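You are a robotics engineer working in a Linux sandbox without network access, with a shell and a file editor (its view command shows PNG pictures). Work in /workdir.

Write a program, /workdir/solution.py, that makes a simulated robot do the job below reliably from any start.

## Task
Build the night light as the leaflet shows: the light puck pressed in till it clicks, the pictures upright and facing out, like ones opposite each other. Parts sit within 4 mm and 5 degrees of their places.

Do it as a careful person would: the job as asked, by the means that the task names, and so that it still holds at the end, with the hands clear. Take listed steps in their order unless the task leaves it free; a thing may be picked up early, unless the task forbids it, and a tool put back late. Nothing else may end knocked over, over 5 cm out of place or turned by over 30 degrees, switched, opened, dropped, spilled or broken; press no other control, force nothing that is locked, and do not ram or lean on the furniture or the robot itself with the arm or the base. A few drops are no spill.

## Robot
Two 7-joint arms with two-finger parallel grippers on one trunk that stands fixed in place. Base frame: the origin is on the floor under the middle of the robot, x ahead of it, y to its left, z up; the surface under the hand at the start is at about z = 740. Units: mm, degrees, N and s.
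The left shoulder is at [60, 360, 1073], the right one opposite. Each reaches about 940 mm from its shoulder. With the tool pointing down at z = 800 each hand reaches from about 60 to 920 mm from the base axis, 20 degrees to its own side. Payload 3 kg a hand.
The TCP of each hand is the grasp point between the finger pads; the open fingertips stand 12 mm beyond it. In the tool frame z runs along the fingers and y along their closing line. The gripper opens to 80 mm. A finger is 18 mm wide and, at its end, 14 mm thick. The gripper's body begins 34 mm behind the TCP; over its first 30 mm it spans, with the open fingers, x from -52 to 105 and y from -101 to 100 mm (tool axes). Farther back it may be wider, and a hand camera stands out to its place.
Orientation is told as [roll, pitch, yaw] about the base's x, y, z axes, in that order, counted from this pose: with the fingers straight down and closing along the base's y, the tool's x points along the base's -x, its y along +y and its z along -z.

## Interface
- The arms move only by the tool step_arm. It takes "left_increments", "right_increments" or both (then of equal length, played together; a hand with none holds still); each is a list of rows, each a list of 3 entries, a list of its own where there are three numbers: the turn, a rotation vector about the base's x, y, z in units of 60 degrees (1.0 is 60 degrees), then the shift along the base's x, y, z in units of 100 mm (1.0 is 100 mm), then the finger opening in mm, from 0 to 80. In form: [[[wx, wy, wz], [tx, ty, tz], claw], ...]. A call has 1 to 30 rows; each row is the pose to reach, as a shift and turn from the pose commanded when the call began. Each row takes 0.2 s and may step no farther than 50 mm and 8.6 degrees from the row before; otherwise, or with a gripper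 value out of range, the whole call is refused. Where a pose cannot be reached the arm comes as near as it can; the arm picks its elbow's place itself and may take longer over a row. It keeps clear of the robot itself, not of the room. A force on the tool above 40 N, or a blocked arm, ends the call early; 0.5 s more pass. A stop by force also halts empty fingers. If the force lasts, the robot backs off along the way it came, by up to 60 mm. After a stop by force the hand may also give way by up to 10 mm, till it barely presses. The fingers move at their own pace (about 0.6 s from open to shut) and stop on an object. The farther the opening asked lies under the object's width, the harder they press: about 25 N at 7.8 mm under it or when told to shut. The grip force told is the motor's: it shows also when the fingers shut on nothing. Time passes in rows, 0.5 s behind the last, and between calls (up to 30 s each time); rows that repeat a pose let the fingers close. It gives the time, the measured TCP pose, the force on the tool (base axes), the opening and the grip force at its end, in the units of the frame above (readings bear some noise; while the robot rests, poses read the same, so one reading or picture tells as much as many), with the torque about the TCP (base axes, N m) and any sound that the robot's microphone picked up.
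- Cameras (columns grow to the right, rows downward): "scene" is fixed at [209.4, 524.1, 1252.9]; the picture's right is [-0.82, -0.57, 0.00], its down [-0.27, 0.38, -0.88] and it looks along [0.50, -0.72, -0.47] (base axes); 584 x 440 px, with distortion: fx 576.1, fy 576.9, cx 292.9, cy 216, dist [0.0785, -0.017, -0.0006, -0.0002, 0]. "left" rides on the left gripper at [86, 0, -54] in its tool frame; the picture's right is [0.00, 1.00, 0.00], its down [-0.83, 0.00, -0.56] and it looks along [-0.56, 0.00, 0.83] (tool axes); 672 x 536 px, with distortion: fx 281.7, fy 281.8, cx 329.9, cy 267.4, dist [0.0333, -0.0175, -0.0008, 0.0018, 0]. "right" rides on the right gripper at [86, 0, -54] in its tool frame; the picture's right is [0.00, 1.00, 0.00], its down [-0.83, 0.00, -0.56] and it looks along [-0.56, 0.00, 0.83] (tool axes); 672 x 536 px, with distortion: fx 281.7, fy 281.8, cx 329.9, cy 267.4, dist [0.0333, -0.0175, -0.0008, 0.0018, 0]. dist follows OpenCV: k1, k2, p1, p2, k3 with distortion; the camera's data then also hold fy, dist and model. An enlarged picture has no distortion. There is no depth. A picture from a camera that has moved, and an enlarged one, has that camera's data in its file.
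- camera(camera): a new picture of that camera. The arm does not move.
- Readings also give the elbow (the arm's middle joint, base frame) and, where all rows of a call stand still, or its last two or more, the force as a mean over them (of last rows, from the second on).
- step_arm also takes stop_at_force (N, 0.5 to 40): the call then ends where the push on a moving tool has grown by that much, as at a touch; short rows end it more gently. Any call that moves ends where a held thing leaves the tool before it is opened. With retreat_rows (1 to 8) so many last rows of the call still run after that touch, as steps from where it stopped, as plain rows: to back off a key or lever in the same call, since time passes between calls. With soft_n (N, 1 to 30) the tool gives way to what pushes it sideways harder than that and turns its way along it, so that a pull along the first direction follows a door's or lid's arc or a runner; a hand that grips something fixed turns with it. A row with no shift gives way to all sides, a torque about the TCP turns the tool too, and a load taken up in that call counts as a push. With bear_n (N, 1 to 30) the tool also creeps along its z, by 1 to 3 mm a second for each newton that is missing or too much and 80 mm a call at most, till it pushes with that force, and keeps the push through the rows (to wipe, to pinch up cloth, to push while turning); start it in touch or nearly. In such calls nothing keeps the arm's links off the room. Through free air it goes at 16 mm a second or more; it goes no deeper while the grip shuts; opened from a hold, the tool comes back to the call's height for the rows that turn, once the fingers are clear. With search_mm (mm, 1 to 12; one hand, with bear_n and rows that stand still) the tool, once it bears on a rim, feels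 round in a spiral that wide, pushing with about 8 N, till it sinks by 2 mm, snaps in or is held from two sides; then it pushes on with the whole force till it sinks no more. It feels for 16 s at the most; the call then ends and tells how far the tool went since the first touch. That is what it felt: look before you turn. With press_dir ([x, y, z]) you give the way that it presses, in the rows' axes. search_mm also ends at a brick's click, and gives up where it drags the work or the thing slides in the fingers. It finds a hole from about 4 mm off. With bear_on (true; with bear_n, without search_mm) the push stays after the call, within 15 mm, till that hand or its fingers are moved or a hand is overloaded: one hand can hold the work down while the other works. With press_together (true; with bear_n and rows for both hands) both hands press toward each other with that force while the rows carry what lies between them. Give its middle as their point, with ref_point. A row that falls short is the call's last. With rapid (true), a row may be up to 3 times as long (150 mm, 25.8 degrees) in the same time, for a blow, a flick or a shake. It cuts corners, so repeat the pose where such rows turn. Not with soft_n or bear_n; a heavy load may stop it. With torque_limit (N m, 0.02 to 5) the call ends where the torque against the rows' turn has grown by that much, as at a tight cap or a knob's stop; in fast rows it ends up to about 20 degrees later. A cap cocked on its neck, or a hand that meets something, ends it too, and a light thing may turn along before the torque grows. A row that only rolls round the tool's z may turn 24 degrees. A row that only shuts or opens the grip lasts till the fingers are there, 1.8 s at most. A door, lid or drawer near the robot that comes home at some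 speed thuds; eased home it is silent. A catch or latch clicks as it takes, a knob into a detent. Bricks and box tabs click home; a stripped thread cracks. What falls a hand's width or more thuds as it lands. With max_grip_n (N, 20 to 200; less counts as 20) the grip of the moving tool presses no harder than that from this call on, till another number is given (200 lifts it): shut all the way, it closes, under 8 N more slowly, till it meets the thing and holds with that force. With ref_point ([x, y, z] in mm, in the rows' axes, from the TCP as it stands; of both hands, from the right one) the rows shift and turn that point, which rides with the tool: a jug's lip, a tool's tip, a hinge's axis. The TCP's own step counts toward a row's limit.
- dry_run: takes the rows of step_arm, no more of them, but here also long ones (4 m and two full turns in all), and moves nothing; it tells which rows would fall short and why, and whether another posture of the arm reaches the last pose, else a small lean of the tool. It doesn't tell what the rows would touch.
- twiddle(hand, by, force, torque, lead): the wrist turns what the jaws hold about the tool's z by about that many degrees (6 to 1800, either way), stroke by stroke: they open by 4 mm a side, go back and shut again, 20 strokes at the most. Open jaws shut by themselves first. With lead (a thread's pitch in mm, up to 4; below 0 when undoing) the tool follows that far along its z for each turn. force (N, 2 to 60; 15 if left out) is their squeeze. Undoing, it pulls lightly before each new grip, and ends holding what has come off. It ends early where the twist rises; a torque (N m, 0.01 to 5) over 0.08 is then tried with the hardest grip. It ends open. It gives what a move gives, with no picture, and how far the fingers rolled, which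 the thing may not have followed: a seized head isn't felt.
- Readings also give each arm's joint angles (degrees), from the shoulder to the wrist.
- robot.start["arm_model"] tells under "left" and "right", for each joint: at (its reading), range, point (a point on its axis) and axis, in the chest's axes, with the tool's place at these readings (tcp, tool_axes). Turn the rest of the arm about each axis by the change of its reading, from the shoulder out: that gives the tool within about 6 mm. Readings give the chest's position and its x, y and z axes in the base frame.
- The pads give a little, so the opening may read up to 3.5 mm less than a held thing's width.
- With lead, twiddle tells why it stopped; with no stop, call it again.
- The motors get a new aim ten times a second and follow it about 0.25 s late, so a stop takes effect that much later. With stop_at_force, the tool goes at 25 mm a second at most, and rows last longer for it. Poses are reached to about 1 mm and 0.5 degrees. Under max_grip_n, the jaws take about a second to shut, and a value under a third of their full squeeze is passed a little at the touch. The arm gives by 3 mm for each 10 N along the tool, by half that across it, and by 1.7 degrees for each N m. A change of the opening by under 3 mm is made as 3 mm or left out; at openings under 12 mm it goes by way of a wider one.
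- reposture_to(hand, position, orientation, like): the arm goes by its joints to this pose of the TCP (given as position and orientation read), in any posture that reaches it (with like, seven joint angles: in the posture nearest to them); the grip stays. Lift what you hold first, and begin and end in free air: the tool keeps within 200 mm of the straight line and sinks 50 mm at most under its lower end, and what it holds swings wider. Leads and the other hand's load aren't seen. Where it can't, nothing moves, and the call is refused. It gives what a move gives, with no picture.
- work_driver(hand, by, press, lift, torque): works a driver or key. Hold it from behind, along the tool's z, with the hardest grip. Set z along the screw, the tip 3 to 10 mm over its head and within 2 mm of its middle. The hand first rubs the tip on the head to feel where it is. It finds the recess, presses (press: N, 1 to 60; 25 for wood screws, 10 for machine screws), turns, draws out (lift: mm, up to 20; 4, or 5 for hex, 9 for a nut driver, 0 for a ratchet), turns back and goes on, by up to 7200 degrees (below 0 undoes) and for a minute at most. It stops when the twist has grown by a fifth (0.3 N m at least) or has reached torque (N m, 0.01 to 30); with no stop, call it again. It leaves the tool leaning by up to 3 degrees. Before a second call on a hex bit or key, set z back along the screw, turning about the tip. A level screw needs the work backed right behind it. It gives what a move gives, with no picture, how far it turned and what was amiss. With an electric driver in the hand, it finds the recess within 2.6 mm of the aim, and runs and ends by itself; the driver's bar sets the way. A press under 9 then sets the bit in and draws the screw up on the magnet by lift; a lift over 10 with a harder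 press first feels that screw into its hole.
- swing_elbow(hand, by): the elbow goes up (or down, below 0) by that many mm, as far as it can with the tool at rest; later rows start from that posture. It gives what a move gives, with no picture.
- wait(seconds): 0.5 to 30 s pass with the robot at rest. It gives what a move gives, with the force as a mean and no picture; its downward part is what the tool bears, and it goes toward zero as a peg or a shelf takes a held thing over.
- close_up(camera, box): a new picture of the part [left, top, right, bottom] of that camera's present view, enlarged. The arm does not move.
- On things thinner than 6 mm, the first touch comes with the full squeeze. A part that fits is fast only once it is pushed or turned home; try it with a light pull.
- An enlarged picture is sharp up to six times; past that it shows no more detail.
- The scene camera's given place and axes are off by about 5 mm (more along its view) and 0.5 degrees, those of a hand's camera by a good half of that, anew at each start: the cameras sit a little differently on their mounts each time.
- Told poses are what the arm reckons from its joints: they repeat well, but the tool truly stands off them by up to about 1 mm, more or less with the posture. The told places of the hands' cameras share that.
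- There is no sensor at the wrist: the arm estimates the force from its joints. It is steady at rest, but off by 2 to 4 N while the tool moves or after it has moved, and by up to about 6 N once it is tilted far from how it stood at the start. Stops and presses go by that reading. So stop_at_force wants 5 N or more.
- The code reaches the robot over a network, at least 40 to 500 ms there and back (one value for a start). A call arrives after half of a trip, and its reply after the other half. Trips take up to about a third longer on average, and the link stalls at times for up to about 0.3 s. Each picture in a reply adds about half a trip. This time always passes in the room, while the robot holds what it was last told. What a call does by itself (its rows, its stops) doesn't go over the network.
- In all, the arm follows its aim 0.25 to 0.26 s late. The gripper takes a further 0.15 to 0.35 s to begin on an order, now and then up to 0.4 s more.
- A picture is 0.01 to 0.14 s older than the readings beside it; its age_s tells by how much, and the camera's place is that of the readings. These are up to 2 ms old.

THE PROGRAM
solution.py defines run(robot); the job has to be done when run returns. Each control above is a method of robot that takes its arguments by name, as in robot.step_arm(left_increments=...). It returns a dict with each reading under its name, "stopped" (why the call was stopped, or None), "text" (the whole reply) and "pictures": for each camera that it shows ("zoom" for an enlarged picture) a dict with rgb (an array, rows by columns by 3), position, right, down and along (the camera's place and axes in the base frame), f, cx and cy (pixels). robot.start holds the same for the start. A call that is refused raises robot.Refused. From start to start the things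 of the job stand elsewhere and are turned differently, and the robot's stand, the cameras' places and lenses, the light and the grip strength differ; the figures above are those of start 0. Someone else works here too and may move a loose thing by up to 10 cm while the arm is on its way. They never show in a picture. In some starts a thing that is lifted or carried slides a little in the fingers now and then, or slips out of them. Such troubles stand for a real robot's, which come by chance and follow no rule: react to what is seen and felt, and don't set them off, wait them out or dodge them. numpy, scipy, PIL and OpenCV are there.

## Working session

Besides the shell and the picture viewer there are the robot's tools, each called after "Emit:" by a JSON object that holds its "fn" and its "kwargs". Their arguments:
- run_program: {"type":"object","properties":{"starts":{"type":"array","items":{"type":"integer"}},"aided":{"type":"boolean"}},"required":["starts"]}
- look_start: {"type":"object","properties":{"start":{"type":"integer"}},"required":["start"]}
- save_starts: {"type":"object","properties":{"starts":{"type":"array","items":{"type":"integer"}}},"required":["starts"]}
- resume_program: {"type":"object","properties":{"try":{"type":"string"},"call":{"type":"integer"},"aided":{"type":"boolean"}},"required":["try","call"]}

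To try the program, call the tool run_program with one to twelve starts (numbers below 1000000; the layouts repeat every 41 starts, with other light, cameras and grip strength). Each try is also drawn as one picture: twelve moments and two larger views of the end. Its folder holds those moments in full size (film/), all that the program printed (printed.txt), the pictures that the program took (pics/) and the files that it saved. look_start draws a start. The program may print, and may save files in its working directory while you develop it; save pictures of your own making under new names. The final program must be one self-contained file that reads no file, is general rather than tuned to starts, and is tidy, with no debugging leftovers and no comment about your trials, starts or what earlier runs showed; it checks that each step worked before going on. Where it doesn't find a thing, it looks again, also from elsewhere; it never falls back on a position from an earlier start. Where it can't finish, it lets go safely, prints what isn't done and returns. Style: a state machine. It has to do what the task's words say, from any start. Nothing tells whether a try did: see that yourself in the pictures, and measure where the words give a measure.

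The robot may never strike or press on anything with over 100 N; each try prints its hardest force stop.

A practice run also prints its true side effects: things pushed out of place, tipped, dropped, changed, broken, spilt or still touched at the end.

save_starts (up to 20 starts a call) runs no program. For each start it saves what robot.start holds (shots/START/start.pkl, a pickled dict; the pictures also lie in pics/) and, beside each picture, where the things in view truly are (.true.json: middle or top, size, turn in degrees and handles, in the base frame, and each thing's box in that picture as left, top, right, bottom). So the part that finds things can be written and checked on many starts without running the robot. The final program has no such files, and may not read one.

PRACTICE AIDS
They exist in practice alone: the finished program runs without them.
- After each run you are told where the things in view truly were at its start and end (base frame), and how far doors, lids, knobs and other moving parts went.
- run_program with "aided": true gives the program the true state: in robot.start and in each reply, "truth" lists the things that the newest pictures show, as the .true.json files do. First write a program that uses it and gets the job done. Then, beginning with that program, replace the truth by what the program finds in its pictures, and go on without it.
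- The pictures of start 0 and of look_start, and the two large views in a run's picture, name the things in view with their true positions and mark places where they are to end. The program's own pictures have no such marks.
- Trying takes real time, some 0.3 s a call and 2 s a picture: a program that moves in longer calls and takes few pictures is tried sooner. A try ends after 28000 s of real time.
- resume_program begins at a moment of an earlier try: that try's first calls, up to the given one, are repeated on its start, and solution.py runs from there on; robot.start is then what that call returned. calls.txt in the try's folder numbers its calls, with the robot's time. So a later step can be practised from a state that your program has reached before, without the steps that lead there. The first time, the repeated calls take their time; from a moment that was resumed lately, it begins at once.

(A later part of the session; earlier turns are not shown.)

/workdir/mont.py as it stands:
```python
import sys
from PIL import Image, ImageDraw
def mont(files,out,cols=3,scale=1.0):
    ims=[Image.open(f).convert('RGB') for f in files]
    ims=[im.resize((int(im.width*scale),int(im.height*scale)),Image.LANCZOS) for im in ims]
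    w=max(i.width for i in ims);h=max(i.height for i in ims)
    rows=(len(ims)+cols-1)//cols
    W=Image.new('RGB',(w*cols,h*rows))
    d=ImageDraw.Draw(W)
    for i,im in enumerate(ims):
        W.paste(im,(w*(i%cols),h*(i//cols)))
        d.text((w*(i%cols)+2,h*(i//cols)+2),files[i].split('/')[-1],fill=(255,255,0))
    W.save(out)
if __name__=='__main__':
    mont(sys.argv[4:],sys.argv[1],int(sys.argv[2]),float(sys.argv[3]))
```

View /workdir/pics/m.png

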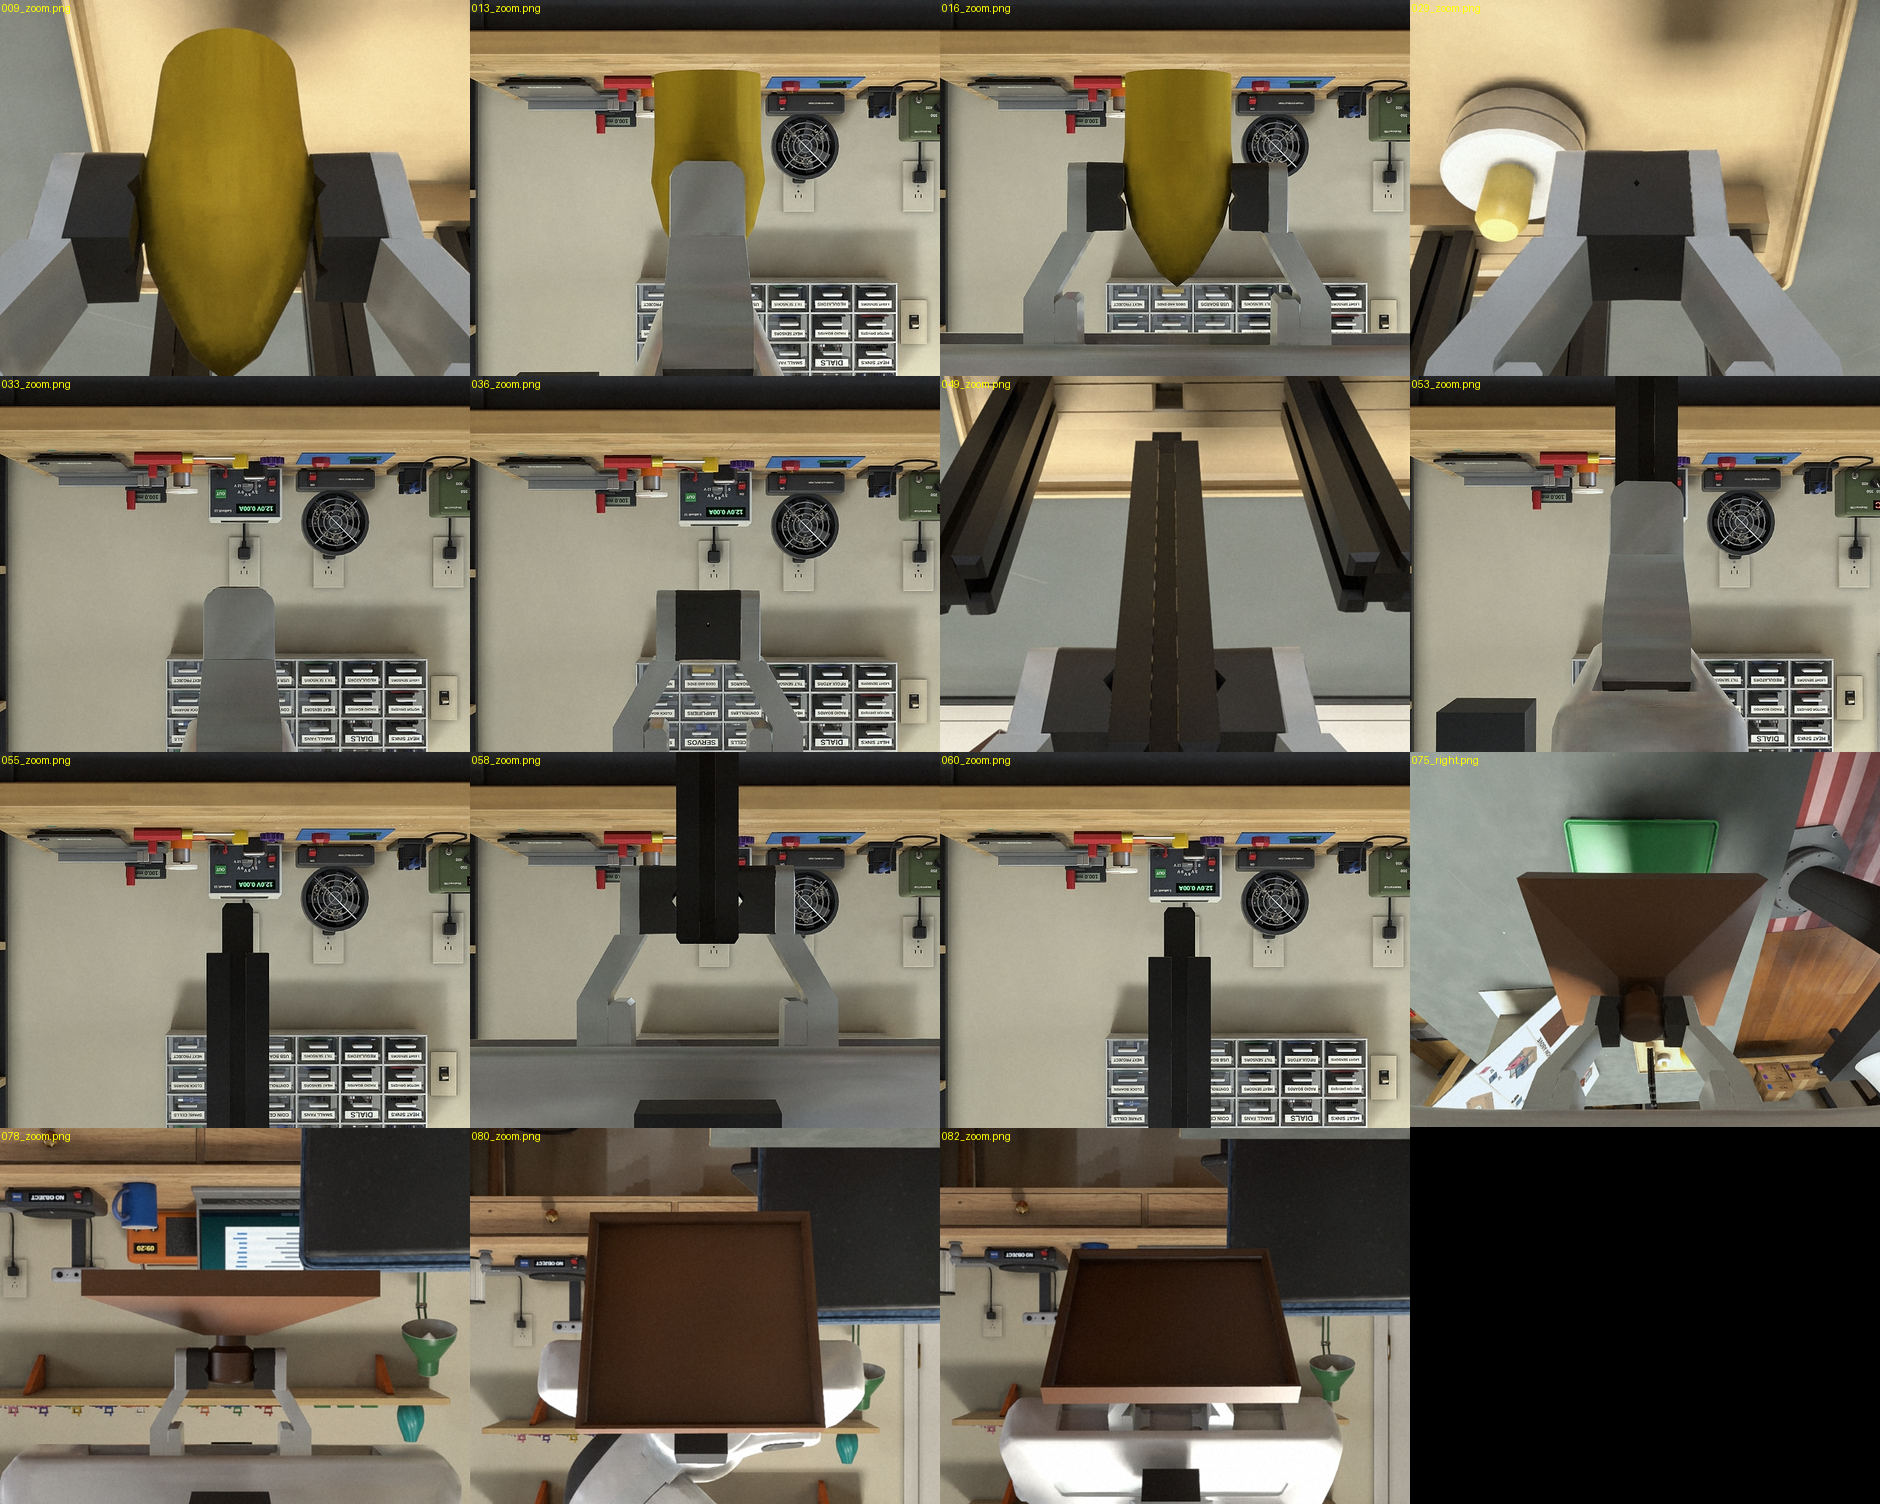

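```bash
cd /workdir; ls; ls src dev runs; cat src/10_geometry.py src/20_shapes.py
```

```text
dev
mont.py
pics
runs
shots
solution.py
src
start0
truth.txt
dev:
c1.py
c2.py
c3.py
cal.pkl
data.py
e1.py
e2.py
e3.py
e4.py
e5.py
explib.py
lib.py

runs:
002_start1
003_start6
004_start6
005_start6
006_start1
007_start0
007_start1
007_start2
007_start3
007_start4
007_start5
007_start6
007_start7
007_start8
007_start9
008_start10
008_start12
008_start13
008_start15
008_start17
008_start18
008_start19
009_start1

src:
10_geometry.py
20_shapes.py
30_vision.py
import functools
import itertools
import math

import cv2
import numpy as np
from scipy import ndimage
from scipy.spatial import ConvexHull
from scipy.spatial.transform import Rotation

# ---------------------------------------------------------------------------
# Poses (4 x 4 matrices; millimetres and degrees)
# ---------------------------------------------------------------------------

UP = np.array([0.0, 0.0, 1.0])


def pose(position=(0, 0, 0), turn=(0, 0, 0)):
    """The pose with this position and rotation vector."""
    matrix = np.eye(4)
    matrix[:3, :3] = Rotation.from_rotvec(np.array(turn, float), degrees=True).as_matrix()
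    matrix[:3, 3] = position
    return matrix


def upright(position, yaw=0.0):
    return pose(position, (0, 0, yaw))


def inverse(frame):
    return np.linalg.inv(frame)


def place(frame, points):
    return np.asarray(points, float) @ frame[:3, :3].T + frame[:3, 3]


def shifted(frame, shift):
    """The frame moved along the robot's axes."""
    return pose(shift) @ frame


def turn_between(start, end):
    return Rotation.from_matrix(end[:3, :3] @ start[:3, :3].T).as_rotvec(degrees=True)


def distance(one, other):
    return float(np.linalg.norm(one[:3, 3] - other[:3, 3]))


def angle(one, other):
    return float(np.linalg.norm(turn_between(one, other)))


def between(start, end, share):
    frame = pose(turn=share * turn_between(start, end)) @ start
    frame[:3, 3] = start[:3, 3] + share * (end[:3, 3] - start[:3, 3])
    return frame


def bearing(vector):
    return math.degrees(math.atan2(vector[1], vector[0]))


def yaw_of(frame):
    return bearing(frame[:3, 0])


def lean_of(frame):
    return math.degrees(math.acos(np.clip(frame[2, 2], -1, 1)))


def wrap(degrees, period=360.0):
    return (degrees + period / 2) % period - period / 2


def unit(vectors):
    return vectors / np.maximum(np.linalg.norm(vectors, axis=-1, keepdims=True), 1e-9)


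FINGERS_DOWN = pose(turn=(0, 180, 0))


def tool_pose(position, yaw=0.0, pitch=0.0):
    """Fingers down. At yaw 0 the camera is on the robot's side; pitch above 0 raises it."""
    return upright(position, yaw) @ pose(turn=(0, pitch, 0)) @ FINGERS_DOWN


def tool_yaw(tool):
    return wrap(bearing(tool[:3, 1]) - 90)


# ---------------------------------------------------------------------------
# Shapes: unions of convex solids, for fitting to pictures and for clearance
# ---------------------------------------------------------------------------

def box(x, y, z):
    """Corners of a box; each argument is a range, or a half width about zero."""
    spans = [span if np.ndim(span) else (-span, span) for span in (x, y, z)]
    return np.array(list(itertools.product(*spans)), float)


def ring(radius, z, count=36):
    turns = np.arange(count) * 2 * np.pi / count
    return np.column_stack([radius * np.cos(turns), radius * np.sin(turns), np.full(count, z)])


def lathe(*profile):
    return np.vstack([ring(radius, z) for radius, z in profile])


def square(x, y, half, z):
    return np.array([(x + i * half, y + j * half, z) for i, j in ((1, 1), (-1, 1), (-1, -1), (1, -1))])


class Shape:
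    """Convex solids given by their corners, and closed rims drawn on their top."""

    def __init__(self, *solids, rims=(), colour=None, pitch=1.5):
        self.colour = colour
        self.solids = solids
        self.corners = np.vstack(solids)
        self.planes = []
        lines = []
        for corners in solids:
            hull = ConvexHull(corners)
            self.planes.append(np.unique(hull.equations.round(5), axis=0))
            normals = hull.equations[:, :3]
            for face, k in itertools.product(range(len(normals)), range(3)):
                other = hull.neighbors[face, k]
                if face < other and normals[face] @ normals[other] < 0.99999:
                    ends = corners[np.delete(hull.simplices[face], k)]
                    lines.append((*ends, normals[face], normals[other], normals[face] @ normals[other] < 0.8))
        for rim in rims:
            lines += [(a, b, UP, UP, True) for a, b in zip(rim, np.roll(rim, 1, axis=0))]
        samples = []
        for a, b, first, second, sharp in lines:
            count = max(1, int(np.linalg.norm(b - a) / pitch))
            samples += [(a + (b - a) * (k + 0.5) / count, unit(b - a), first, second, sharp) for k in range(count)]
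        self.points, self.along, self.first, self.second, self.sharp = map(np.array, zip(*samples))

    def hides(self, eye, points, margin):
        """Which points the shape, grown by the margin, hides from the eye (all in its own frame)."""
        hidden = np.zeros(len(points), bool)
        for planes in self.planes:
            outside = planes[:, :3] @ eye + planes[:, 3] - margin
            rate = (points - eye) @ planes[:, :3].T
            rate[np.abs(rate) < 1e-9] = 1e-9
            crossing = -outside / rate
            enter = np.where(rate < 0, crossing, 0).max(axis=1)
            leave = np.where(rate > 0, crossing, 1).min(axis=1)
            hidden |= np.maximum(enter, 0) < np.minimum(leave, 1)
        return hidden

    def gap(self, points):
        """How far the points (in its own frame) stay outside the shape, at the least."""
        return min((points @ planes[:, :3].T + planes[:, 3]).max(axis=1).min() for planes in self.planes)


QUARTERS = ((1, 1), (1, -1), (-1, 1), (-1, -1))

TABLE_Z = 740.0
TRAY_FLOOR = 4.0
BASE_TOP, RECESS_DEPTH, HOLE_OFFSET = 20.0, 6.0, 44.0
POST_LENGTH, TENON_LENGTH = 85.0, 13.0
PANEL_HEIGHT = 83.0
PUCK_TOP = 18.0

# A part's frame is at the middle of its foot, z up; a post's foot is its shoulder.
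# A panel's picture looks along its -x.
BASE = Shape(box(56, 56, (0, BASE_TOP)), colour="brown", pitch=1.2,
             rims=[ring(20.6, BASE_TOP, 72)] + [square(i * HOLE_OFFSET, j * HOLE_OFFSET, 4.6, BASE_TOP) for i, j in QUARTERS])
PUCK = Shape(lathe((19, 0), (20, 1), (20, 17), (19, PUCK_TOP)), lathe((6.5, 10), (6.5, 32), (5, 34)), colour="white")
DIFFUSER = Shape(lathe((13.5, 0), (13.5, 30)), lathe((12.3, 12), (15, 33), (11, 46), (3, 55), (1, 56)), colour="yellow")
POST = Shape(box(8, 8, (0, POST_LENGTH - 1)), np.vstack([box(4, 4, (1.5 - TENON_LENGTH, 5)), square(0, 0, 3, -TENON_LENGTH)]),
             colour="black", pitch=1.0)
PANEL = Shape(box(1.5, 39, (0, PANEL_HEIGHT)), pitch=1.0)
ROOF = Shape(np.vstack([box(56.5, 56.5, (0, 9)), square(0, 0, 10, 30)]), lathe((10, 35), (10, 47), (8, 49)), colour="brown")


@functools.lru_cache(maxsize=None)
def gripper_shape(opening):
    """The gripper's body and fingers, in the tool frame."""
    solids = [box(21, 101, (-105, -34))]
    for side in (1, -1):
        inner = opening / 2
        solids.append(box(9, side * (inner + np.array([0, 14])), (-7, 12)))
        solids.append(np.vstack([box(9.5, side * (inner + np.array([6, 14])), (-7.5, -7)),
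                                 box(11, side * (inner + np.array([12, 26.5])), (-34, -24))]))
    return Shape(*solids, pitch=6.0)


CAMERA_AND_WRIST = Shape(box((68, 105), 14, (-72, -35)), box((-55, -20), 26, (-95, -50)), box(46, 46, (-220, -105)),
                         np.vstack([box((70, 75), 7, (-68, -56)), box((20, 25), 7, (-100, -84))]), pitch=6.0)
```

```bash
cd /workdir; cat src/30_vision.py; cat dev/lib.py dev/data.py dev/explib.py
```

```text
# ---------------------------------------------------------------------------
# Pictures and the fitting of shapes to them
# ---------------------------------------------------------------------------

def ramp(values, low, high):
    return np.clip((values - low) / (high - low), 0, 1)


def likeness(colour, rgb):
    """From 0 to 1: how much white-balanced pixels (1 is the table's brightness) have this colour."""
    red, green, blue = np.moveaxis(rgb + 0.03, -1, 0)
    r, b, light = np.log(red / green), np.log(blue / green), rgb.mean(axis=-1)
    if colour == "brown":
        return ramp(r, 0.06, 0.13) * ramp(r + 0.7 * b, 0.0, 0.06) * ramp(b, 0.04, 0.0) * ramp(light, 0.1, 0.2)
    if colour == "beige":
        return ramp(-b, 0.03, 0.07) * ramp(r + 0.7 * b, 0.07, 0.02) * ramp(r, -0.03, 0.0) * ramp(b, -0.8, -0.6)
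    if colour == "yellow":
        return ramp(-b, 0.45, 0.7) * ramp(r, -0.05, 0.02) * ramp(r + 0.45 * b, 0.1, 0.0)
    if colour == "white":
        return ramp(b, -0.11, -0.05) * ramp(light, 0.5, 0.8)
    if colour == "green":
        return ramp(-r, 0.06, 0.16) * ramp(-b, 0.02, 0.1)
    if colour == "pink":
        return ramp(r, 0.06, 0.14) * ramp(b, 0.0, 0.05)
    if colour == "blue":
        return ramp(-r, 0.06, 0.16) * ramp(b, 0.02, 0.08)
    if colour == "black":
        return ramp(light, 0.62, 0.42) * ramp(np.abs(r), 0.35, 0.25)
    return np.ones(rgb.shape[:-1])


class View:
    """A picture with its camera's pose, corrected by the hand's mount, and the things that may hide others."""

    def __init__(self, picture, mount, white, screens=()):
        self.rgb = picture["rgb"].astype(np.float32) / np.float32(white)
        self.told = np.eye(4)
        self.told[:3, :3] = Rotation.from_matrix(np.column_stack([picture[k] for k in ("right", "down", "along")])).as_matrix()
        self.told[:3, 3] = picture["position"]
        self.frame = self.told @ mount
        self.focal = np.array([picture["f"], picture.get("fy", picture["f"])])
        self.centre = np.array([picture["cx"], picture["cy"]])
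        self.distortion = np.array(picture.get("dist", np.zeros(5)), float)
        self.screens = list(screens)

    def project(self, points):
        local = place(inverse(self.frame), points)
        flat = local[..., :2] / np.maximum(local[..., 2:], 1.0)
        k1, k2, p1, p2, k3 = self.distortion
        x, y = flat[..., 0], flat[..., 1]
        rr = np.minimum(x * x + y * y, 2.6)
        radial = 1 + rr * (k1 + rr * (k2 + rr * k3))
        bent = np.stack([x * radial + 2 * p1 * x * y + p2 * (rr + 2 * x * x),
                         y * radial + 2 * p2 * x * y + p1 * (rr + 2 * y * y)], axis=-1)
        return bent * self.focal + self.centre

    def contains(self, pixels, border=3):
        size = np.array(self.rgb.shape[1::-1])
        return ((pixels > border) & (pixels < size - 1 - border)).all(axis=-1)

    def sample(self, pixels):
        pixels = pixels.astype(np.float32)
        return cv2.remap(self.rgb, pixels[..., 0], pixels[..., 1], cv2.INTER_LINEAR, borderMode=cv2.BORDER_REPLICATE)

    def sees(self, points, screens=()):
        seen = self.contains(self.project(points))
        for shape, frame, margin in (*self.screens, *screens):
            into = inverse(frame)
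            seen[seen] = ~shape.hides(place(into, self.frame[:3, 3]), place(into, points[seen]), margin)
        return seen


class Edges:
    """The edges of a shape that one view shows, and how strongly the picture changes across each."""

    def __init__(self, view, shape, frame, reach):
        eye = view.frame[:3, 3]
        to_eye = place(inverse(frame), eye) - shape.points
        first, second = (shape.first * to_eye).sum(axis=1) > 0, (shape.second * to_eye).sum(axis=1) > 0
        keep = np.flatnonzero((first != second) | (first & second & shape.sharp))
        keep = keep[view.sees(place(frame, shape.points[keep]), [(shape, frame, -0.05)])]
        self.index = keep
        self.count = len(keep)
        if not self.count:
            return
        self.outline = (first != second)[keep]
        self.points = place(frame, shape.points[keep])
        pixels = view.project(self.points)
        slope = np.stack([view.project(self.points + 0.1 * axis) - pixels for axis in np.eye(3)], axis=-1) / 0.1
        along = np.einsum("nij,nj->ni", slope, shape.along[keep] @ frame[:3, :3].T)
        self.scale = float(np.median(view.focal[0] / ((self.points - eye) @ view.frame[:3, 2])))
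        self.weight = np.minimum(np.linalg.norm(along, axis=1) / self.scale, 1.0)
        along = unit(along)
        across = along[:, ::-1] * (1, -1)
        outward = np.einsum("nij,nj->ni", slope, (shape.first + shape.second)[keep] @ frame[:3, :3].T)
        across *= np.where((across * outward).sum(axis=1) < 0, -1, 1)[:, None]
        self.gradient = np.einsum("ni,nij->nj", across, slope)

        self.steps = np.arange(-int(reach * self.scale) - 5, int(reach * self.scale) + 6)
        line = pixels[:, None] + self.steps[:, None] * across[:, None]
        colours = np.mean([view.sample(line + k * along[:, None]) for k in (-2, -1, 0, 1, 2)], axis=0)
        self.change = np.linalg.norm(ndimage.gaussian_filter1d(colours, 1.0, axis=1, order=1), axis=2)
        self.response = np.tanh(self.change / (0.012 + 0.04 * colours.mean(axis=2))) ** 2
        if shape.colour:
            like = np.pad(likeness(shape.colour, colours), ((0, 0), (3, 3)), mode="edge")
            leaving = like[:, :-6] * (1 - like[:, 6:])
            self.response *= np.where(self.outline[:, None], 0.4 + 0.6 * leaving, 0.5)
        self.pixels, self.across = pixels, across

    def motion(self, frame):
        """Pixels that each edge moves across itself per mm and per degree, along and about the frame's axes."""
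        turning = np.radians(np.cross(self.points - frame[:3, 3], self.gradient))
        return np.hstack([self.gradient @ frame[:3, :3], turning @ frame[:3, :3]])

    def votes(self, offsets, blur):
        response = ndimage.gaussian_filter1d(self.response, max(blur * self.scale, 0.5), axis=1)
        columns = np.clip(np.rint(offsets).astype(int) - self.steps[0], 0, len(self.steps) - 1)
        return self.weight @ np.take_along_axis(response, columns, axis=1)

    def nearest(self, spread):
        """For each edge the offset, in pixels, of the likeliest edge of the picture, and its strength."""
        change = self.change
        peak = (change[:, 1:-1] >= change[:, :-2]) & (change[:, 1:-1] > change[:, 2:])
        closeness = np.exp(-0.5 * (self.steps[1:-1] / max(spread * self.scale, 1.2)) ** 2)
        merit = peak * self.response[:, 1:-1] * change[:, 1:-1] ** 0.3 * closeness
        rows, best = np.arange(self.count), merit.argmax(axis=1) + 1
        before, top, after = (change[rows, best + k] for k in (-1, 0, 1))
        offset = self.steps[best] + 0.5 * (before - after) / np.minimum(before - 2 * top + after, -1e-9)
        return offset, self.response[rows, best] * (merit.max(axis=1) > 1e-3)


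def edges_in(views, shape, frame, reach):
    found = [(view, Edges(view, shape, frame, reach)) for view in views]
    return [(view, edges) for view, edges in found if edges.count > 8]


def search(views, shape, frame, spans, pivot=np.eye(4), steps=17):
    """The best pose on a grid; spans are its half widths along and about the axes of the pivot, set in the shape."""
    spans = np.array(spans, float)
    axes = frame @ pivot
    grid = np.array(list(itertools.product(*[np.linspace(-s, s, steps) if s else [0.0] for s in spans])))
    radius = np.linalg.norm(shape.corners - pivot[:3, 3], axis=1).max()
    reach = np.linalg.norm(spans[:3]) + radius * math.radians(np.linalg.norm(spans[3:]))
    total = np.zeros(len(grid))
    for _, edges in edges_in(views, shape, frame, reach):
        total += edges.votes(edges.motion(axes) @ grid.T, spans[:3].max() / steps)
    best = grid[total.argmax()] if total.any() else np.zeros(6)
    return axes @ pose(best[:3], best[3:]) @ inverse(pivot)


def refine(views, shape, frame, doubt, pivot=np.eye(4), mount_doubt=None, spreads=(1.0, 0.6, 0.4, 0.3)):
    """Least squares on the edges. The doubt tells how far the pose may be off, along and about the pivot's axes.

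    With a mount_doubt the views' common camera mount is corrected as well.
    Returns the pose and the share of its edges that the pictures confirm.
    """
    stiffness = 1 / np.maximum(np.r_[doubt, np.zeros(6) if mount_doubt is None else mount_doubt], 1e-4) ** 2
    moved, support = np.zeros(12), 0.0
    for spread in spreads:
        axes = frame @ pivot
        rows, offsets, weights, lengths, slack = [], [], [], [], []
        for view, edges in edges_in(views, shape, frame, 3 * spread):
            offset, strength = edges.nearest(spread)
            rows.append(np.hstack([edges.motion(axes), -edges.motion(view.frame)]))
            offsets.append(offset)
            weights.append(np.minimum(2 * strength, 1))
            lengths.append(edges.weight)
            slack.append(np.full(edges.count, max(0.8 * spread * edges.scale, 0.8)))
        if not rows:
            return frame, 0.0
        rows, (offsets, weights, lengths, slack) = np.vstack(rows), map(np.concatenate, (offsets, weights, lengths, slack))
        step = np.zeros(12)
        for _ in range(8):
            misfit = (offsets - rows @ step) / slack
            trust = weights * lengths / (1 + misfit ** 2) ** 2 / slack ** 2
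            step = np.linalg.solve(rows.T * trust @ rows + np.diag(stiffness), rows.T * trust @ offsets - stiffness * moved)
        moved += step
        frame = axes @ pose(step[:3], step[3:6]) @ inverse(pivot)
        for view in views:
            view.frame = view.frame @ pose(step[6:9], step[9:])
        support = float(lengths @ ((weights > 0.25) & (np.abs(misfit) < 2)) / lengths.sum())
    return frame, support

import glob
for _f in sorted(glob.glob('/workdir/src/[1-4]*.py')): exec(compile(open(_f).read(),_f,'exec'))
from data import RUNS,load,th
np.set_printoptions(precision=2,suppress=True,linewidth=200)
def tp(t,dz=0,yoff=90):
    c=t['centre'];return upright([c[0],c[1],t['foot_top_z'][0]+dz],t['yaw']+yoff)
def toolof(e):
    T=np.eye(4);T[:3,:3]=e['R'];T[:3,3]=e['p'];return T
def draw(view,items,scale=1):
    im=np.clip(view.rgb*150,0,255).astype(np.uint8)
    im=cv2.resize(im,None,fx=scale,fy=scale,interpolation=cv2.INTER_CUBIC)
    for shape,frame in items:
        e=Edges(view,shape,frame,1)
        if e.count:
            for p in e.pixels: 
                q=np.rint((p+.5)*scale-.5).astype(int); im[q[1],q[0]]=(255,0,0);im[q[1],min(q[0]+1,im.shape[1]-1)]=(0,255,0)
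    return im
def sheet(ims,name,cols=3):
    h=max(i.shape[0] for i in ims);w=max(i.shape[1] for i in ims)
    W=np.zeros((h*((len(ims)+cols-1)//cols),w*cols,3),np.uint8)
    for k,i in enumerate(ims): W[h*(k//cols):h*(k//cols)+i.shape[0],w*(k%cols):w*(k%cols)+i.shape[1]]=i
    cv2.imwrite('/workdir/pics/'+name,W[...,::-1])
def white_of(pic):
    rgb=pic['rgb'][60:330:3,::3].reshape(-1,3).astype(float)+1
    c=np.log(rgb[:,[0,2]]/rgb[:,1:2]); ok=(rgb.mean(1)>50)&(rgb.max(1)<230)
    m=np.array([0,-.06])
    for w in (.15,.08,.05,.04): k=ok&(np.linalg.norm(c-m,axis=1)<w); m=np.median(c[k],0)
    return np.median(rgb[k,1])*np.exp([m[0],0,m[1]])
import pickle,glob,numpy as np,cv2
RUNS=sorted(glob.glob('/workdir/runs/00[78]_start*'),key=lambda s:int(s.split('start')[1]))
def load(r): return pickle.load(open(r+'/log.pkl','rb'))
def th(T,n): return [t for t in T if n in t['name']]
def proj(pic,P):
    P=np.atleast_2d(np.array(P,float))
    A=np.array([pic['right'],pic['down'],pic['along']])
    K=np.array([[pic['f'],0,pic['cx']],[0,pic.get('fy',pic['f']),pic['cy']],[0,0,1]])
    return cv2.projectPoints((P-pic['position'])@A.T,np.zeros(3),np.zeros(3),K,np.array(pic.get('dist',np.zeros(5)),float))[0][:,0]
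def Rz(a):
    a=np.radians(a);return np.array([[np.cos(a),-np.sin(a),0],[np.sin(a),np.cos(a),0],[0,0,1]])
import numpy as np, math, json, pickle, time
from scipy.spatial.transform import Rotation as Rot
R0=np.diag([-1.,1.,-1.])
def rot_of(rpy): return Rot.from_euler('xyz',rpy,degrees=True).as_matrix()@R0
def yawR(yaw,pitch=0): return Rot.from_euler('z',yaw,degrees=True).as_matrix()@Rot.from_euler('y',pitch,degrees=True).as_matrix()@R0
class Arm:
    def __init__(s,robot,side):
        s.robot=robot;s.side=side;s.take(robot.start);s.cp=s.p.copy();s.cR=s.R.copy();s.grip=min(80,s.opening)
    def take(s,r):
        s.r=r
        if s.side+'_position' in r:
            s.p=np.array(r[s.side+'_position'],float);s.R=rot_of(r[s.side+'_orientation']);s.opening=r[s.side+'_opening'];s.f=np.array(r[s.side+'_force']);s.q=r[s.side+'_joint angles']
    def rows(s,p,R,grip,step=40,astep=8,hold=0):
        d=np.array(p,float)-s.cp; w=Rot.from_matrix(R@s.cR.T).as_rotvec(degrees=True)
        n=max(1,int(math.ceil(max(np.linalg.norm(d)/step,np.linalg.norm(w)/astep))))
        rows=[[list(w*k/n/60),list(d*k/n/100),grip] for k in range(1,n+1)]
        return rows+[rows[-1]]*hold
    def go(s,p=None,R=None,grip=None,step=40,astep=8,hold=0,show=False,**kw):
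        p=s.cp if p is None else np.array(p,float); R=s.cR if R is None else R
        if grip is not None: s.grip=grip
        rows=s.rows(p,R,s.grip,step,astep,hold)
        if len(rows)>30:
            w=Rot.from_matrix(R@s.cR.T).as_rotvec()
            s.go((s.cp+p)/2,Rot.from_rotvec(w/2).as_matrix()@s.cR,None,step,astep,0,show,**kw)
            return s.go(p,R,None,step,astep,hold,show,**kw)
        r=s.robot.step_arm(**{s.side+'_increments':rows},**kw)
        s.take(r)
        if r['stopped'] or 'bear_n' in kw: s.cp=s.p.copy()
        else: s.cp=p.copy(); s.cR=R.copy()
        print(s.side,'go',np.round(p,1),'->',s.p,r[s.side+'_orientation'],'F',s.f,'open',s.opening,r[s.side+'_grasp_force'],'q',s.q,r['stopped'],r.get('sound'),list(r['pictures']) if r.get('pictures') else '')
        if show: print(r['text']); print(list(r))
        return r
def proj(pic,P):
    d=np.array(P,float)-pic['position']; z=d@pic['along']
    return np.array([pic['cx']+pic['f']*(d@pic['right'])/z,pic['cy']+pic['f']*(d@pic['down'])/z])
def zoom_at(robot,side,arm,P,half):
    pic=dict(position=arm.p+arm.R@np.array([86,0,-54.]),right=arm.R@np.array([0,1.,0]),down=arm.R@np.array([-.8267,0,-.5627]),along=arm.R@np.array([-.5627,0,.8267]),f=281.7,cx=329.9,cy=267.4)
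    u,v=proj(pic,P); h=half*.8
    u=np.clip(u,half,672-half);v=np.clip(v,h,536-h)
    return robot.close_up(camera=side,box=[int(u-half),int(v-h),int(u+half),int(v+h)])
def things(r,name): return [t for t in (r['truth']['things'] if isinstance(r['truth'],dict) else r['truth']) if name in t['name']]
```

```bash
cd /workdir; cat dev/c2.py dev/c3.py; ls runs/009_start1 runs/009_start1/pics; cat shots/1/pics/000_scene.true.json | head -c 2500
```

```text
from lib import *
import time,pickle
out={}
for r in RUNS:
    log,T=load(r)
    for side in ('left','right'):
        t0=time.time()
        sv=[e for e in log if e['tag']=='survey' and e['side']==side][0]
        white=white_of(sv['pic'])
        es=[e for e in log if e['tag']=='cal' and e['side']==side]
        views=[View(e['pic'],np.eye(4),white,[(gripper_shape(round(e["opening"])),toolof(e),6)]) for e in es]
        B=tp(th(T,'base')[0])
        sup=[]
        for v in views:
            f=search([v],BASE,B,[8,8,0,0,0,2]); f,s=refine([v],BASE,f,[3,3,4,.3,.3,2],spreads=(1.5,1,.6,.4)); sup.append(s)
            v.frame=B@inverse(f)@v.frame; v.seen=f
        # common mount from the single fits
        from scipy.optimize import least_squares
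        pts=box(56,56,(20,20.1))
        def res(x):
            M=pose(x[:3],x[3:6]);Bx=B@pose(x[6:9],[0,0,x[9]])
            return np.concatenate([(place(v.told@M@inverse(v.told)@v.seen,pts)-place(Bx,pts)).ravel() for v in views]+[x[:3]/10,x[3:6],x[8:9]*10])
        x=least_squares(res,np.zeros(10)).x
        M=pose(x[:3],x[3:6])
        for v in views: v.frame=v.told@M
        f,s=refine(views,BASE,B@pose(x[6:9],[0,0,x[9]]),[3,3,.01,.01,.01,2],mount_doubt=[3,3,3,.3,.3,.3])
        M=inverse(views[0].told)@views[0].frame
        per=[(inverse(f)@refine([v],BASE,f,[3,3,0,0,0,2])[0])[:2,3] for v in views]
        print(r.split('start')[1],side,'M',M[:3,3],turn_between(np.eye(4),M),'err',f[:3,3]-B[:3,3],round(s,2),np.array(sup),np.array(per).ravel(),round(time.time()-t0,1))
        out[r,side]=(M,white,f)
        if r==RUNS[0] and side=='right': sheet([draw(v,[(BASE,f)]) for v in views],'m.png')
pickle.dump(out,open('cal.pkl','wb'))
from lib import *
import pickle,sys
cal=pickle.load(open('cal.pkl','rb'))
ims=[]
for r in RUNS:
    log,T=load(r)
    line=r.split('start')[1]
    posts=sorted(th(T,'post'),key=lambda t:t['centre'][1]);pans=sorted(th(T,'panel'),key=lambda t:t['centre'][0])
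    for tag,side,shape,F,sp in (('puck','left',PUCK,tp(th(T,'puck')[0]),0),('dif','left',DIFFUSER,tp(th(T,'diffuser')[0]),0),('post','left',POST,tp(posts[1],13),3),('panel','right',PANEL,tp(pans[1]),2),('roof','right',ROOF,tp(th(T,'roof')[0]),2)):
        M,white,_=cal[r,side]
        e=[e for e in log if e['tag']==tag and e['kind']=='zoom'][0]
        v=View(e['pic'],M,white,[(gripper_shape(80),toolof(e),2)])
        f=search([v],shape,F,[4,4,0,0,0,sp]); f,s=refine([v],shape,f,[3,3,.5,0,0,sp])
        line+=f' | {tag} {f[:3,3]-F[:3,3]} {wrap(yaw_of(f)-yaw_of(F)):.1f} s{s:.2f}'
        if r==RUNS[int(sys.argv[1])]: ims.append(draw(v,[(shape,f)],1.5))
    print(line)
sheet(ims,'m.png',2)
runs/009_start1:
calls.txt
film
film.png
log.pkl
pics
printed.txt
solution.py

runs/009_start1/pics:
000_left.json
000_left.png
000_right.json
000_right.png
000_scene.json
000_scene.png
009_zoom.json
009_zoom.png
013_zoom.json
013_zoom.png
016_zoom.json
016_zoom.png
029_zoom.json
029_zoom.png
033_zoom.json
033_zoom.png
036_zoom.json
036_zoom.png
049_zoom.json
049_zoom.png
053_zoom.json
053_zoom.png
055_zoom.json
055_zoom.png
058_zoom.json
058_zoom.png
060_zoom.json
060_zoom.png
075_right.json
075_right.png
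078_zoom.json
078_zoom.png
080_zoom.json
080_zoom.png
082_zoom.json
082_zoom.png
{"time_s": 0.0, "things": [{"name": "lamp base", "centre": [741.0, -25.0, 750.0], "size": [112.0, 112.0, 20.0], "yaw": -140.0, "tilt": 0, "foot_top_z": [740.0, 760.0], "box": [264, 236, 357, 292]}, {"name": "yellow diffuser", "centre": [678.0, 180.0, 772.0], "size": [30.0, 30.0, 56.0], "yaw": 11.0, "tilt": 0, "foot_top_z": [744.0, 800.0], "box": [324, 308, 348, 351]}, {"name": "lamp post", "centre": [780.0, 293.0, 794.0], "size": [16.0, 16.0, 98.0], "yaw": -93.0, "tilt": 0, "foot_top_z": [745.0, 843.0], "box": [225, 319, 246, 392]}, {"name": "lamp post", "centre": [778.0, 249.0, 794.0], "size": [16.0, 16.0, 98.0], "yaw": -93.0, "tilt": 0, "foot_top_z": [745.0, 843.0], "box": [237, 297, 257, 367]}, {"name": "lamp post", "centre": [776.0, 206.0, 794.0], "size": [16.0, 16.0, 98.0], "yaw": -93.0, "tilt": 0, "foot_top_z": [745.0, 843.0], "box": [248, 279, 266, 344]}, {"name": "lamp post", "centre": [774.0, 162.0, 794.0], "size": [16.0, 16.0, 98.0], "yaw": -93.0, "tilt": 0, "foot_top_z": [745.0, 843.0], "box": [257, 262, 274, 324]}, {"name": "whale panel", "centre": [826.0, -207.0, 785.0], "size": [78.0, 3.0, 83.0], "yaw": -97.0, "tilt": 0, "foot_top_z": [744.0, 827.0], "box": [272, 172, 286, 218]}, {"name": "jellyfish panel", "centre": [780.0, -201.0, 785.0], "size": [78.0, 3.0, 83.0], "yaw": -97.0, "tilt": 0, "foot_top_z": [744.0, 827.0], "box": [295, 174, 308, 221]}, {"name": "jellyfish panel", "centre": [689.0, -190.0, 785.0], "size": [78.0, 3.0, 83.0], "yaw": -97.0, "tilt": 0, "foot_top_z": [744.0, 827.0], "box": [344, 179, 355, 226]}, {"name": "whale panel", "centre": [735.0, -196.0, 785.0], "size": [78.0, 3.0, 83.0], "yaw": -97.0, "tilt": 0, "foot_top_z": [744.0, 827.0], "box": [319, 177, 331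, 223]}, {"name": "lamp roof", "centre": [743.0, -316.0, 768.0], "size": [113.0, 113.0, 49.0], "yaw": -97.0, "tilt": 0, "foot_top_z": [744.0, 793.0], "box": [308, 177, 358, 208]}, {"name": "light puck", "centre": [684.0, 272.0, 761.0], "size": [40.0, 40.0, 34.0], "yaw": -93.0, "tilt": 0, "foot_top_z": [744.0, 778.0], "box": [305, 366, 341, 404]}, {"name": "beige lamp tray", "centre": [722.0, 230.0, 749.0], "size": [190.0, 200.0, 18.0], "yaw": -93.0, "tilt": 0, "foot_top_z": [740.0, 758.0], "box": [193, 314, 382, 438]}, {"name": "green lamp tray", "centre": [749.0, -264.0, 751.0], "size": [240.0, 200.0, 22.0], "yaw": -97.0, "tilt": 0, "foot_top_z": [740.0, 762.0], "box": [257, 182, 378, 241]}]}
```

View /workdir/start0/pics/000_scene.png

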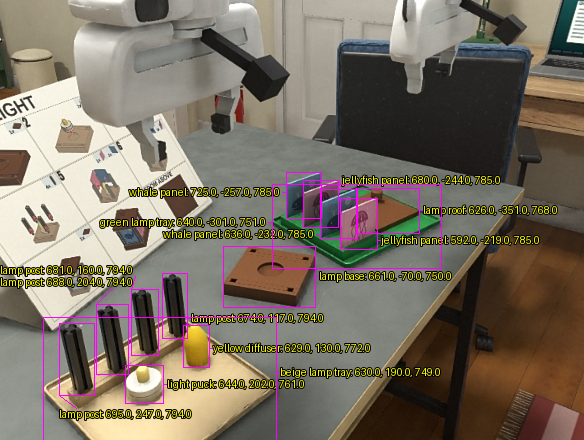

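```bash
cd /workdir; python3 mont.py pics/m.png 3 0.8 runs/009_start1/pics/{009,013,016,029,033,036,049,053,055}_zoom.png; cat runs/009_start1/solution.py | tail -70
```

```text
        r=s.robot.step_arm(**{s.side+'_increments':rows},**kw)
        s.take(r)
        if r['stopped'] or 'bear_n' in kw: s.cp=s.p.copy()
        else: s.cp=p.copy(); s.cR=R.copy()
        if r["stopped"] or grip==0: print(s.side,s.p,s.opening,r[s.side+"_grasp_force"],r["stopped"])
        if show: print(r['text']); print(list(r))
        return r
def proj(pic,P):
    d=np.array(P,float)-pic['position']; z=d@pic['along']
    return np.array([pic['cx']+pic['f']*(d@pic['right'])/z,pic['cy']+pic['f']*(d@pic['down'])/z])
def zoom_at(robot,side,arm,P,half):
    pic=dict(position=arm.p+arm.R@np.array([86,0,-54.]),right=arm.R@np.array([0,1.,0]),down=arm.R@np.array([-.8267,0,-.5627]),along=arm.R@np.array([-.5627,0,.8267]),f=281.7,cx=329.9,cy=267.4)
    u,v=proj(pic,P); h=half*.8
    u=np.clip(u,half,672-half);v=np.clip(v,h,536-h)
    return robot.close_up(camera=side,box=[int(u-half),int(v-h),int(u+half),int(v+h)])
def things(r,name): return [t for t in (r['truth']['things'] if isinstance(r['truth'],dict) else r['truth']) if name in t['name']]
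def run(robot):
    L=Arm(robot,'left');R=Arm(robot,'right')
    log=[]
    def keep(tag,A,B,r):
        for k,p in r['pictures'].items(): log.append(dict(tag=tag,side=A.side,kind=k,pic=p,p=A.p.copy(),R=A.R.copy(),p2=B.p.copy(),R2=B.R.copy(),opening=A.opening,o2=B.opening))
        return r
    T=robot.start
    posts=sorted([t['centre'] for t in things(T,'post')],key=lambda c:c[1])
    puck=np.array(things(T,'puck')[0]['centre'])
    dif=np.array(things(T,'diffuser')[0]['centre'])
    roof=np.array(things(T,'roof')[0]['centre'])
    yr=things(T,'roof')[0]['yaw']+90
    yp=things(T,'post')[0]['yaw']+90
    L.go([560,300,1050])
    R.go([520,-150,1050],yawR(90,-56))
    cam=R.p+R.R@[86,0,-54]
    def side(tag,c,z,op,dz,half,grip=25):
        L.go([c[0],c[1],920],yawR(yp),grip=op)
        L.go([c[0],c[1],z],step=15,stop_at_force=8)
        L.go(grip=0,hold=4,max_grip_n=grip)
        L.go(L.cp+[0,0,40],step=10)
        keep(tag+'own',L,R,zoom_at(robot,'left',L,L.p+[0,0,-dz],110))
        L.go(L.cp+[0,0,160])
        for yaw in (0,-90):
            for d in half:
                L.go([520,50,cam[2]+d],yawR(yaw))
                keep(tag,R,L,zoom_at(robot,'right',R,L.p+[0,0,-d],60))
        L.go([c[0],c[1],z+200],yawR(yp))
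        L.go([c[0],c[1],z+20])
        L.go([c[0],c[1],z-1],step=2,stop_at_force=8)
        L.go(grip=op,hold=3)
        L.go(L.cp+[0,0,200])
    side('dif',dif,779,50,10,[5])
    side('puck',puck,777,30,10,[18])
    side('post',posts[1],835,30,40,[-8,80],40)
    L.go([520,150,1050],yawR(-90,-56),grip=80)
    cam=L.p+L.R@[86,0,-54]
    R.go([roof[0],roof[1],950],yawR(yr+90),grip=40)
    R.go([roof[0],roof[1],789],step=15,stop_at_force=8)
    R.go(grip=0,hold=4,max_grip_n=60)
    R.go(R.cp+[0,0,200])
    keep('roofown',R,L,robot.camera(camera='right'))
    R.go([520,-90,cam[2]+35],yawR(90))
    keep('roof',L,R,zoom_at(robot,'left',L,R.p+[0,0,-25],90))
    R.go([520,-90,cam[2]+0],yawR(90,-70))
    keep('roof',L,R,zoom_at(robot,'left',L,R.p+R.R[:,2]*40,110))
    R.go([520,-90,cam[2]+20],yawR(90,-40))
    keep('roof',L,R,zoom_at(robot,'left',L,R.p+R.R[:,2]*40,110))
    R.go([roof[0],roof[1],980],yawR(yr+90))
    R.go([roof[0],roof[1],800])
    R.go([roof[0],roof[1],788],step=2,stop_at_force=8)
    R.go(grip=40,hold=3)
    R.go(R.cp+[0,0,200])
    pickle.dump(log,open('log.pkl','wb'))
```

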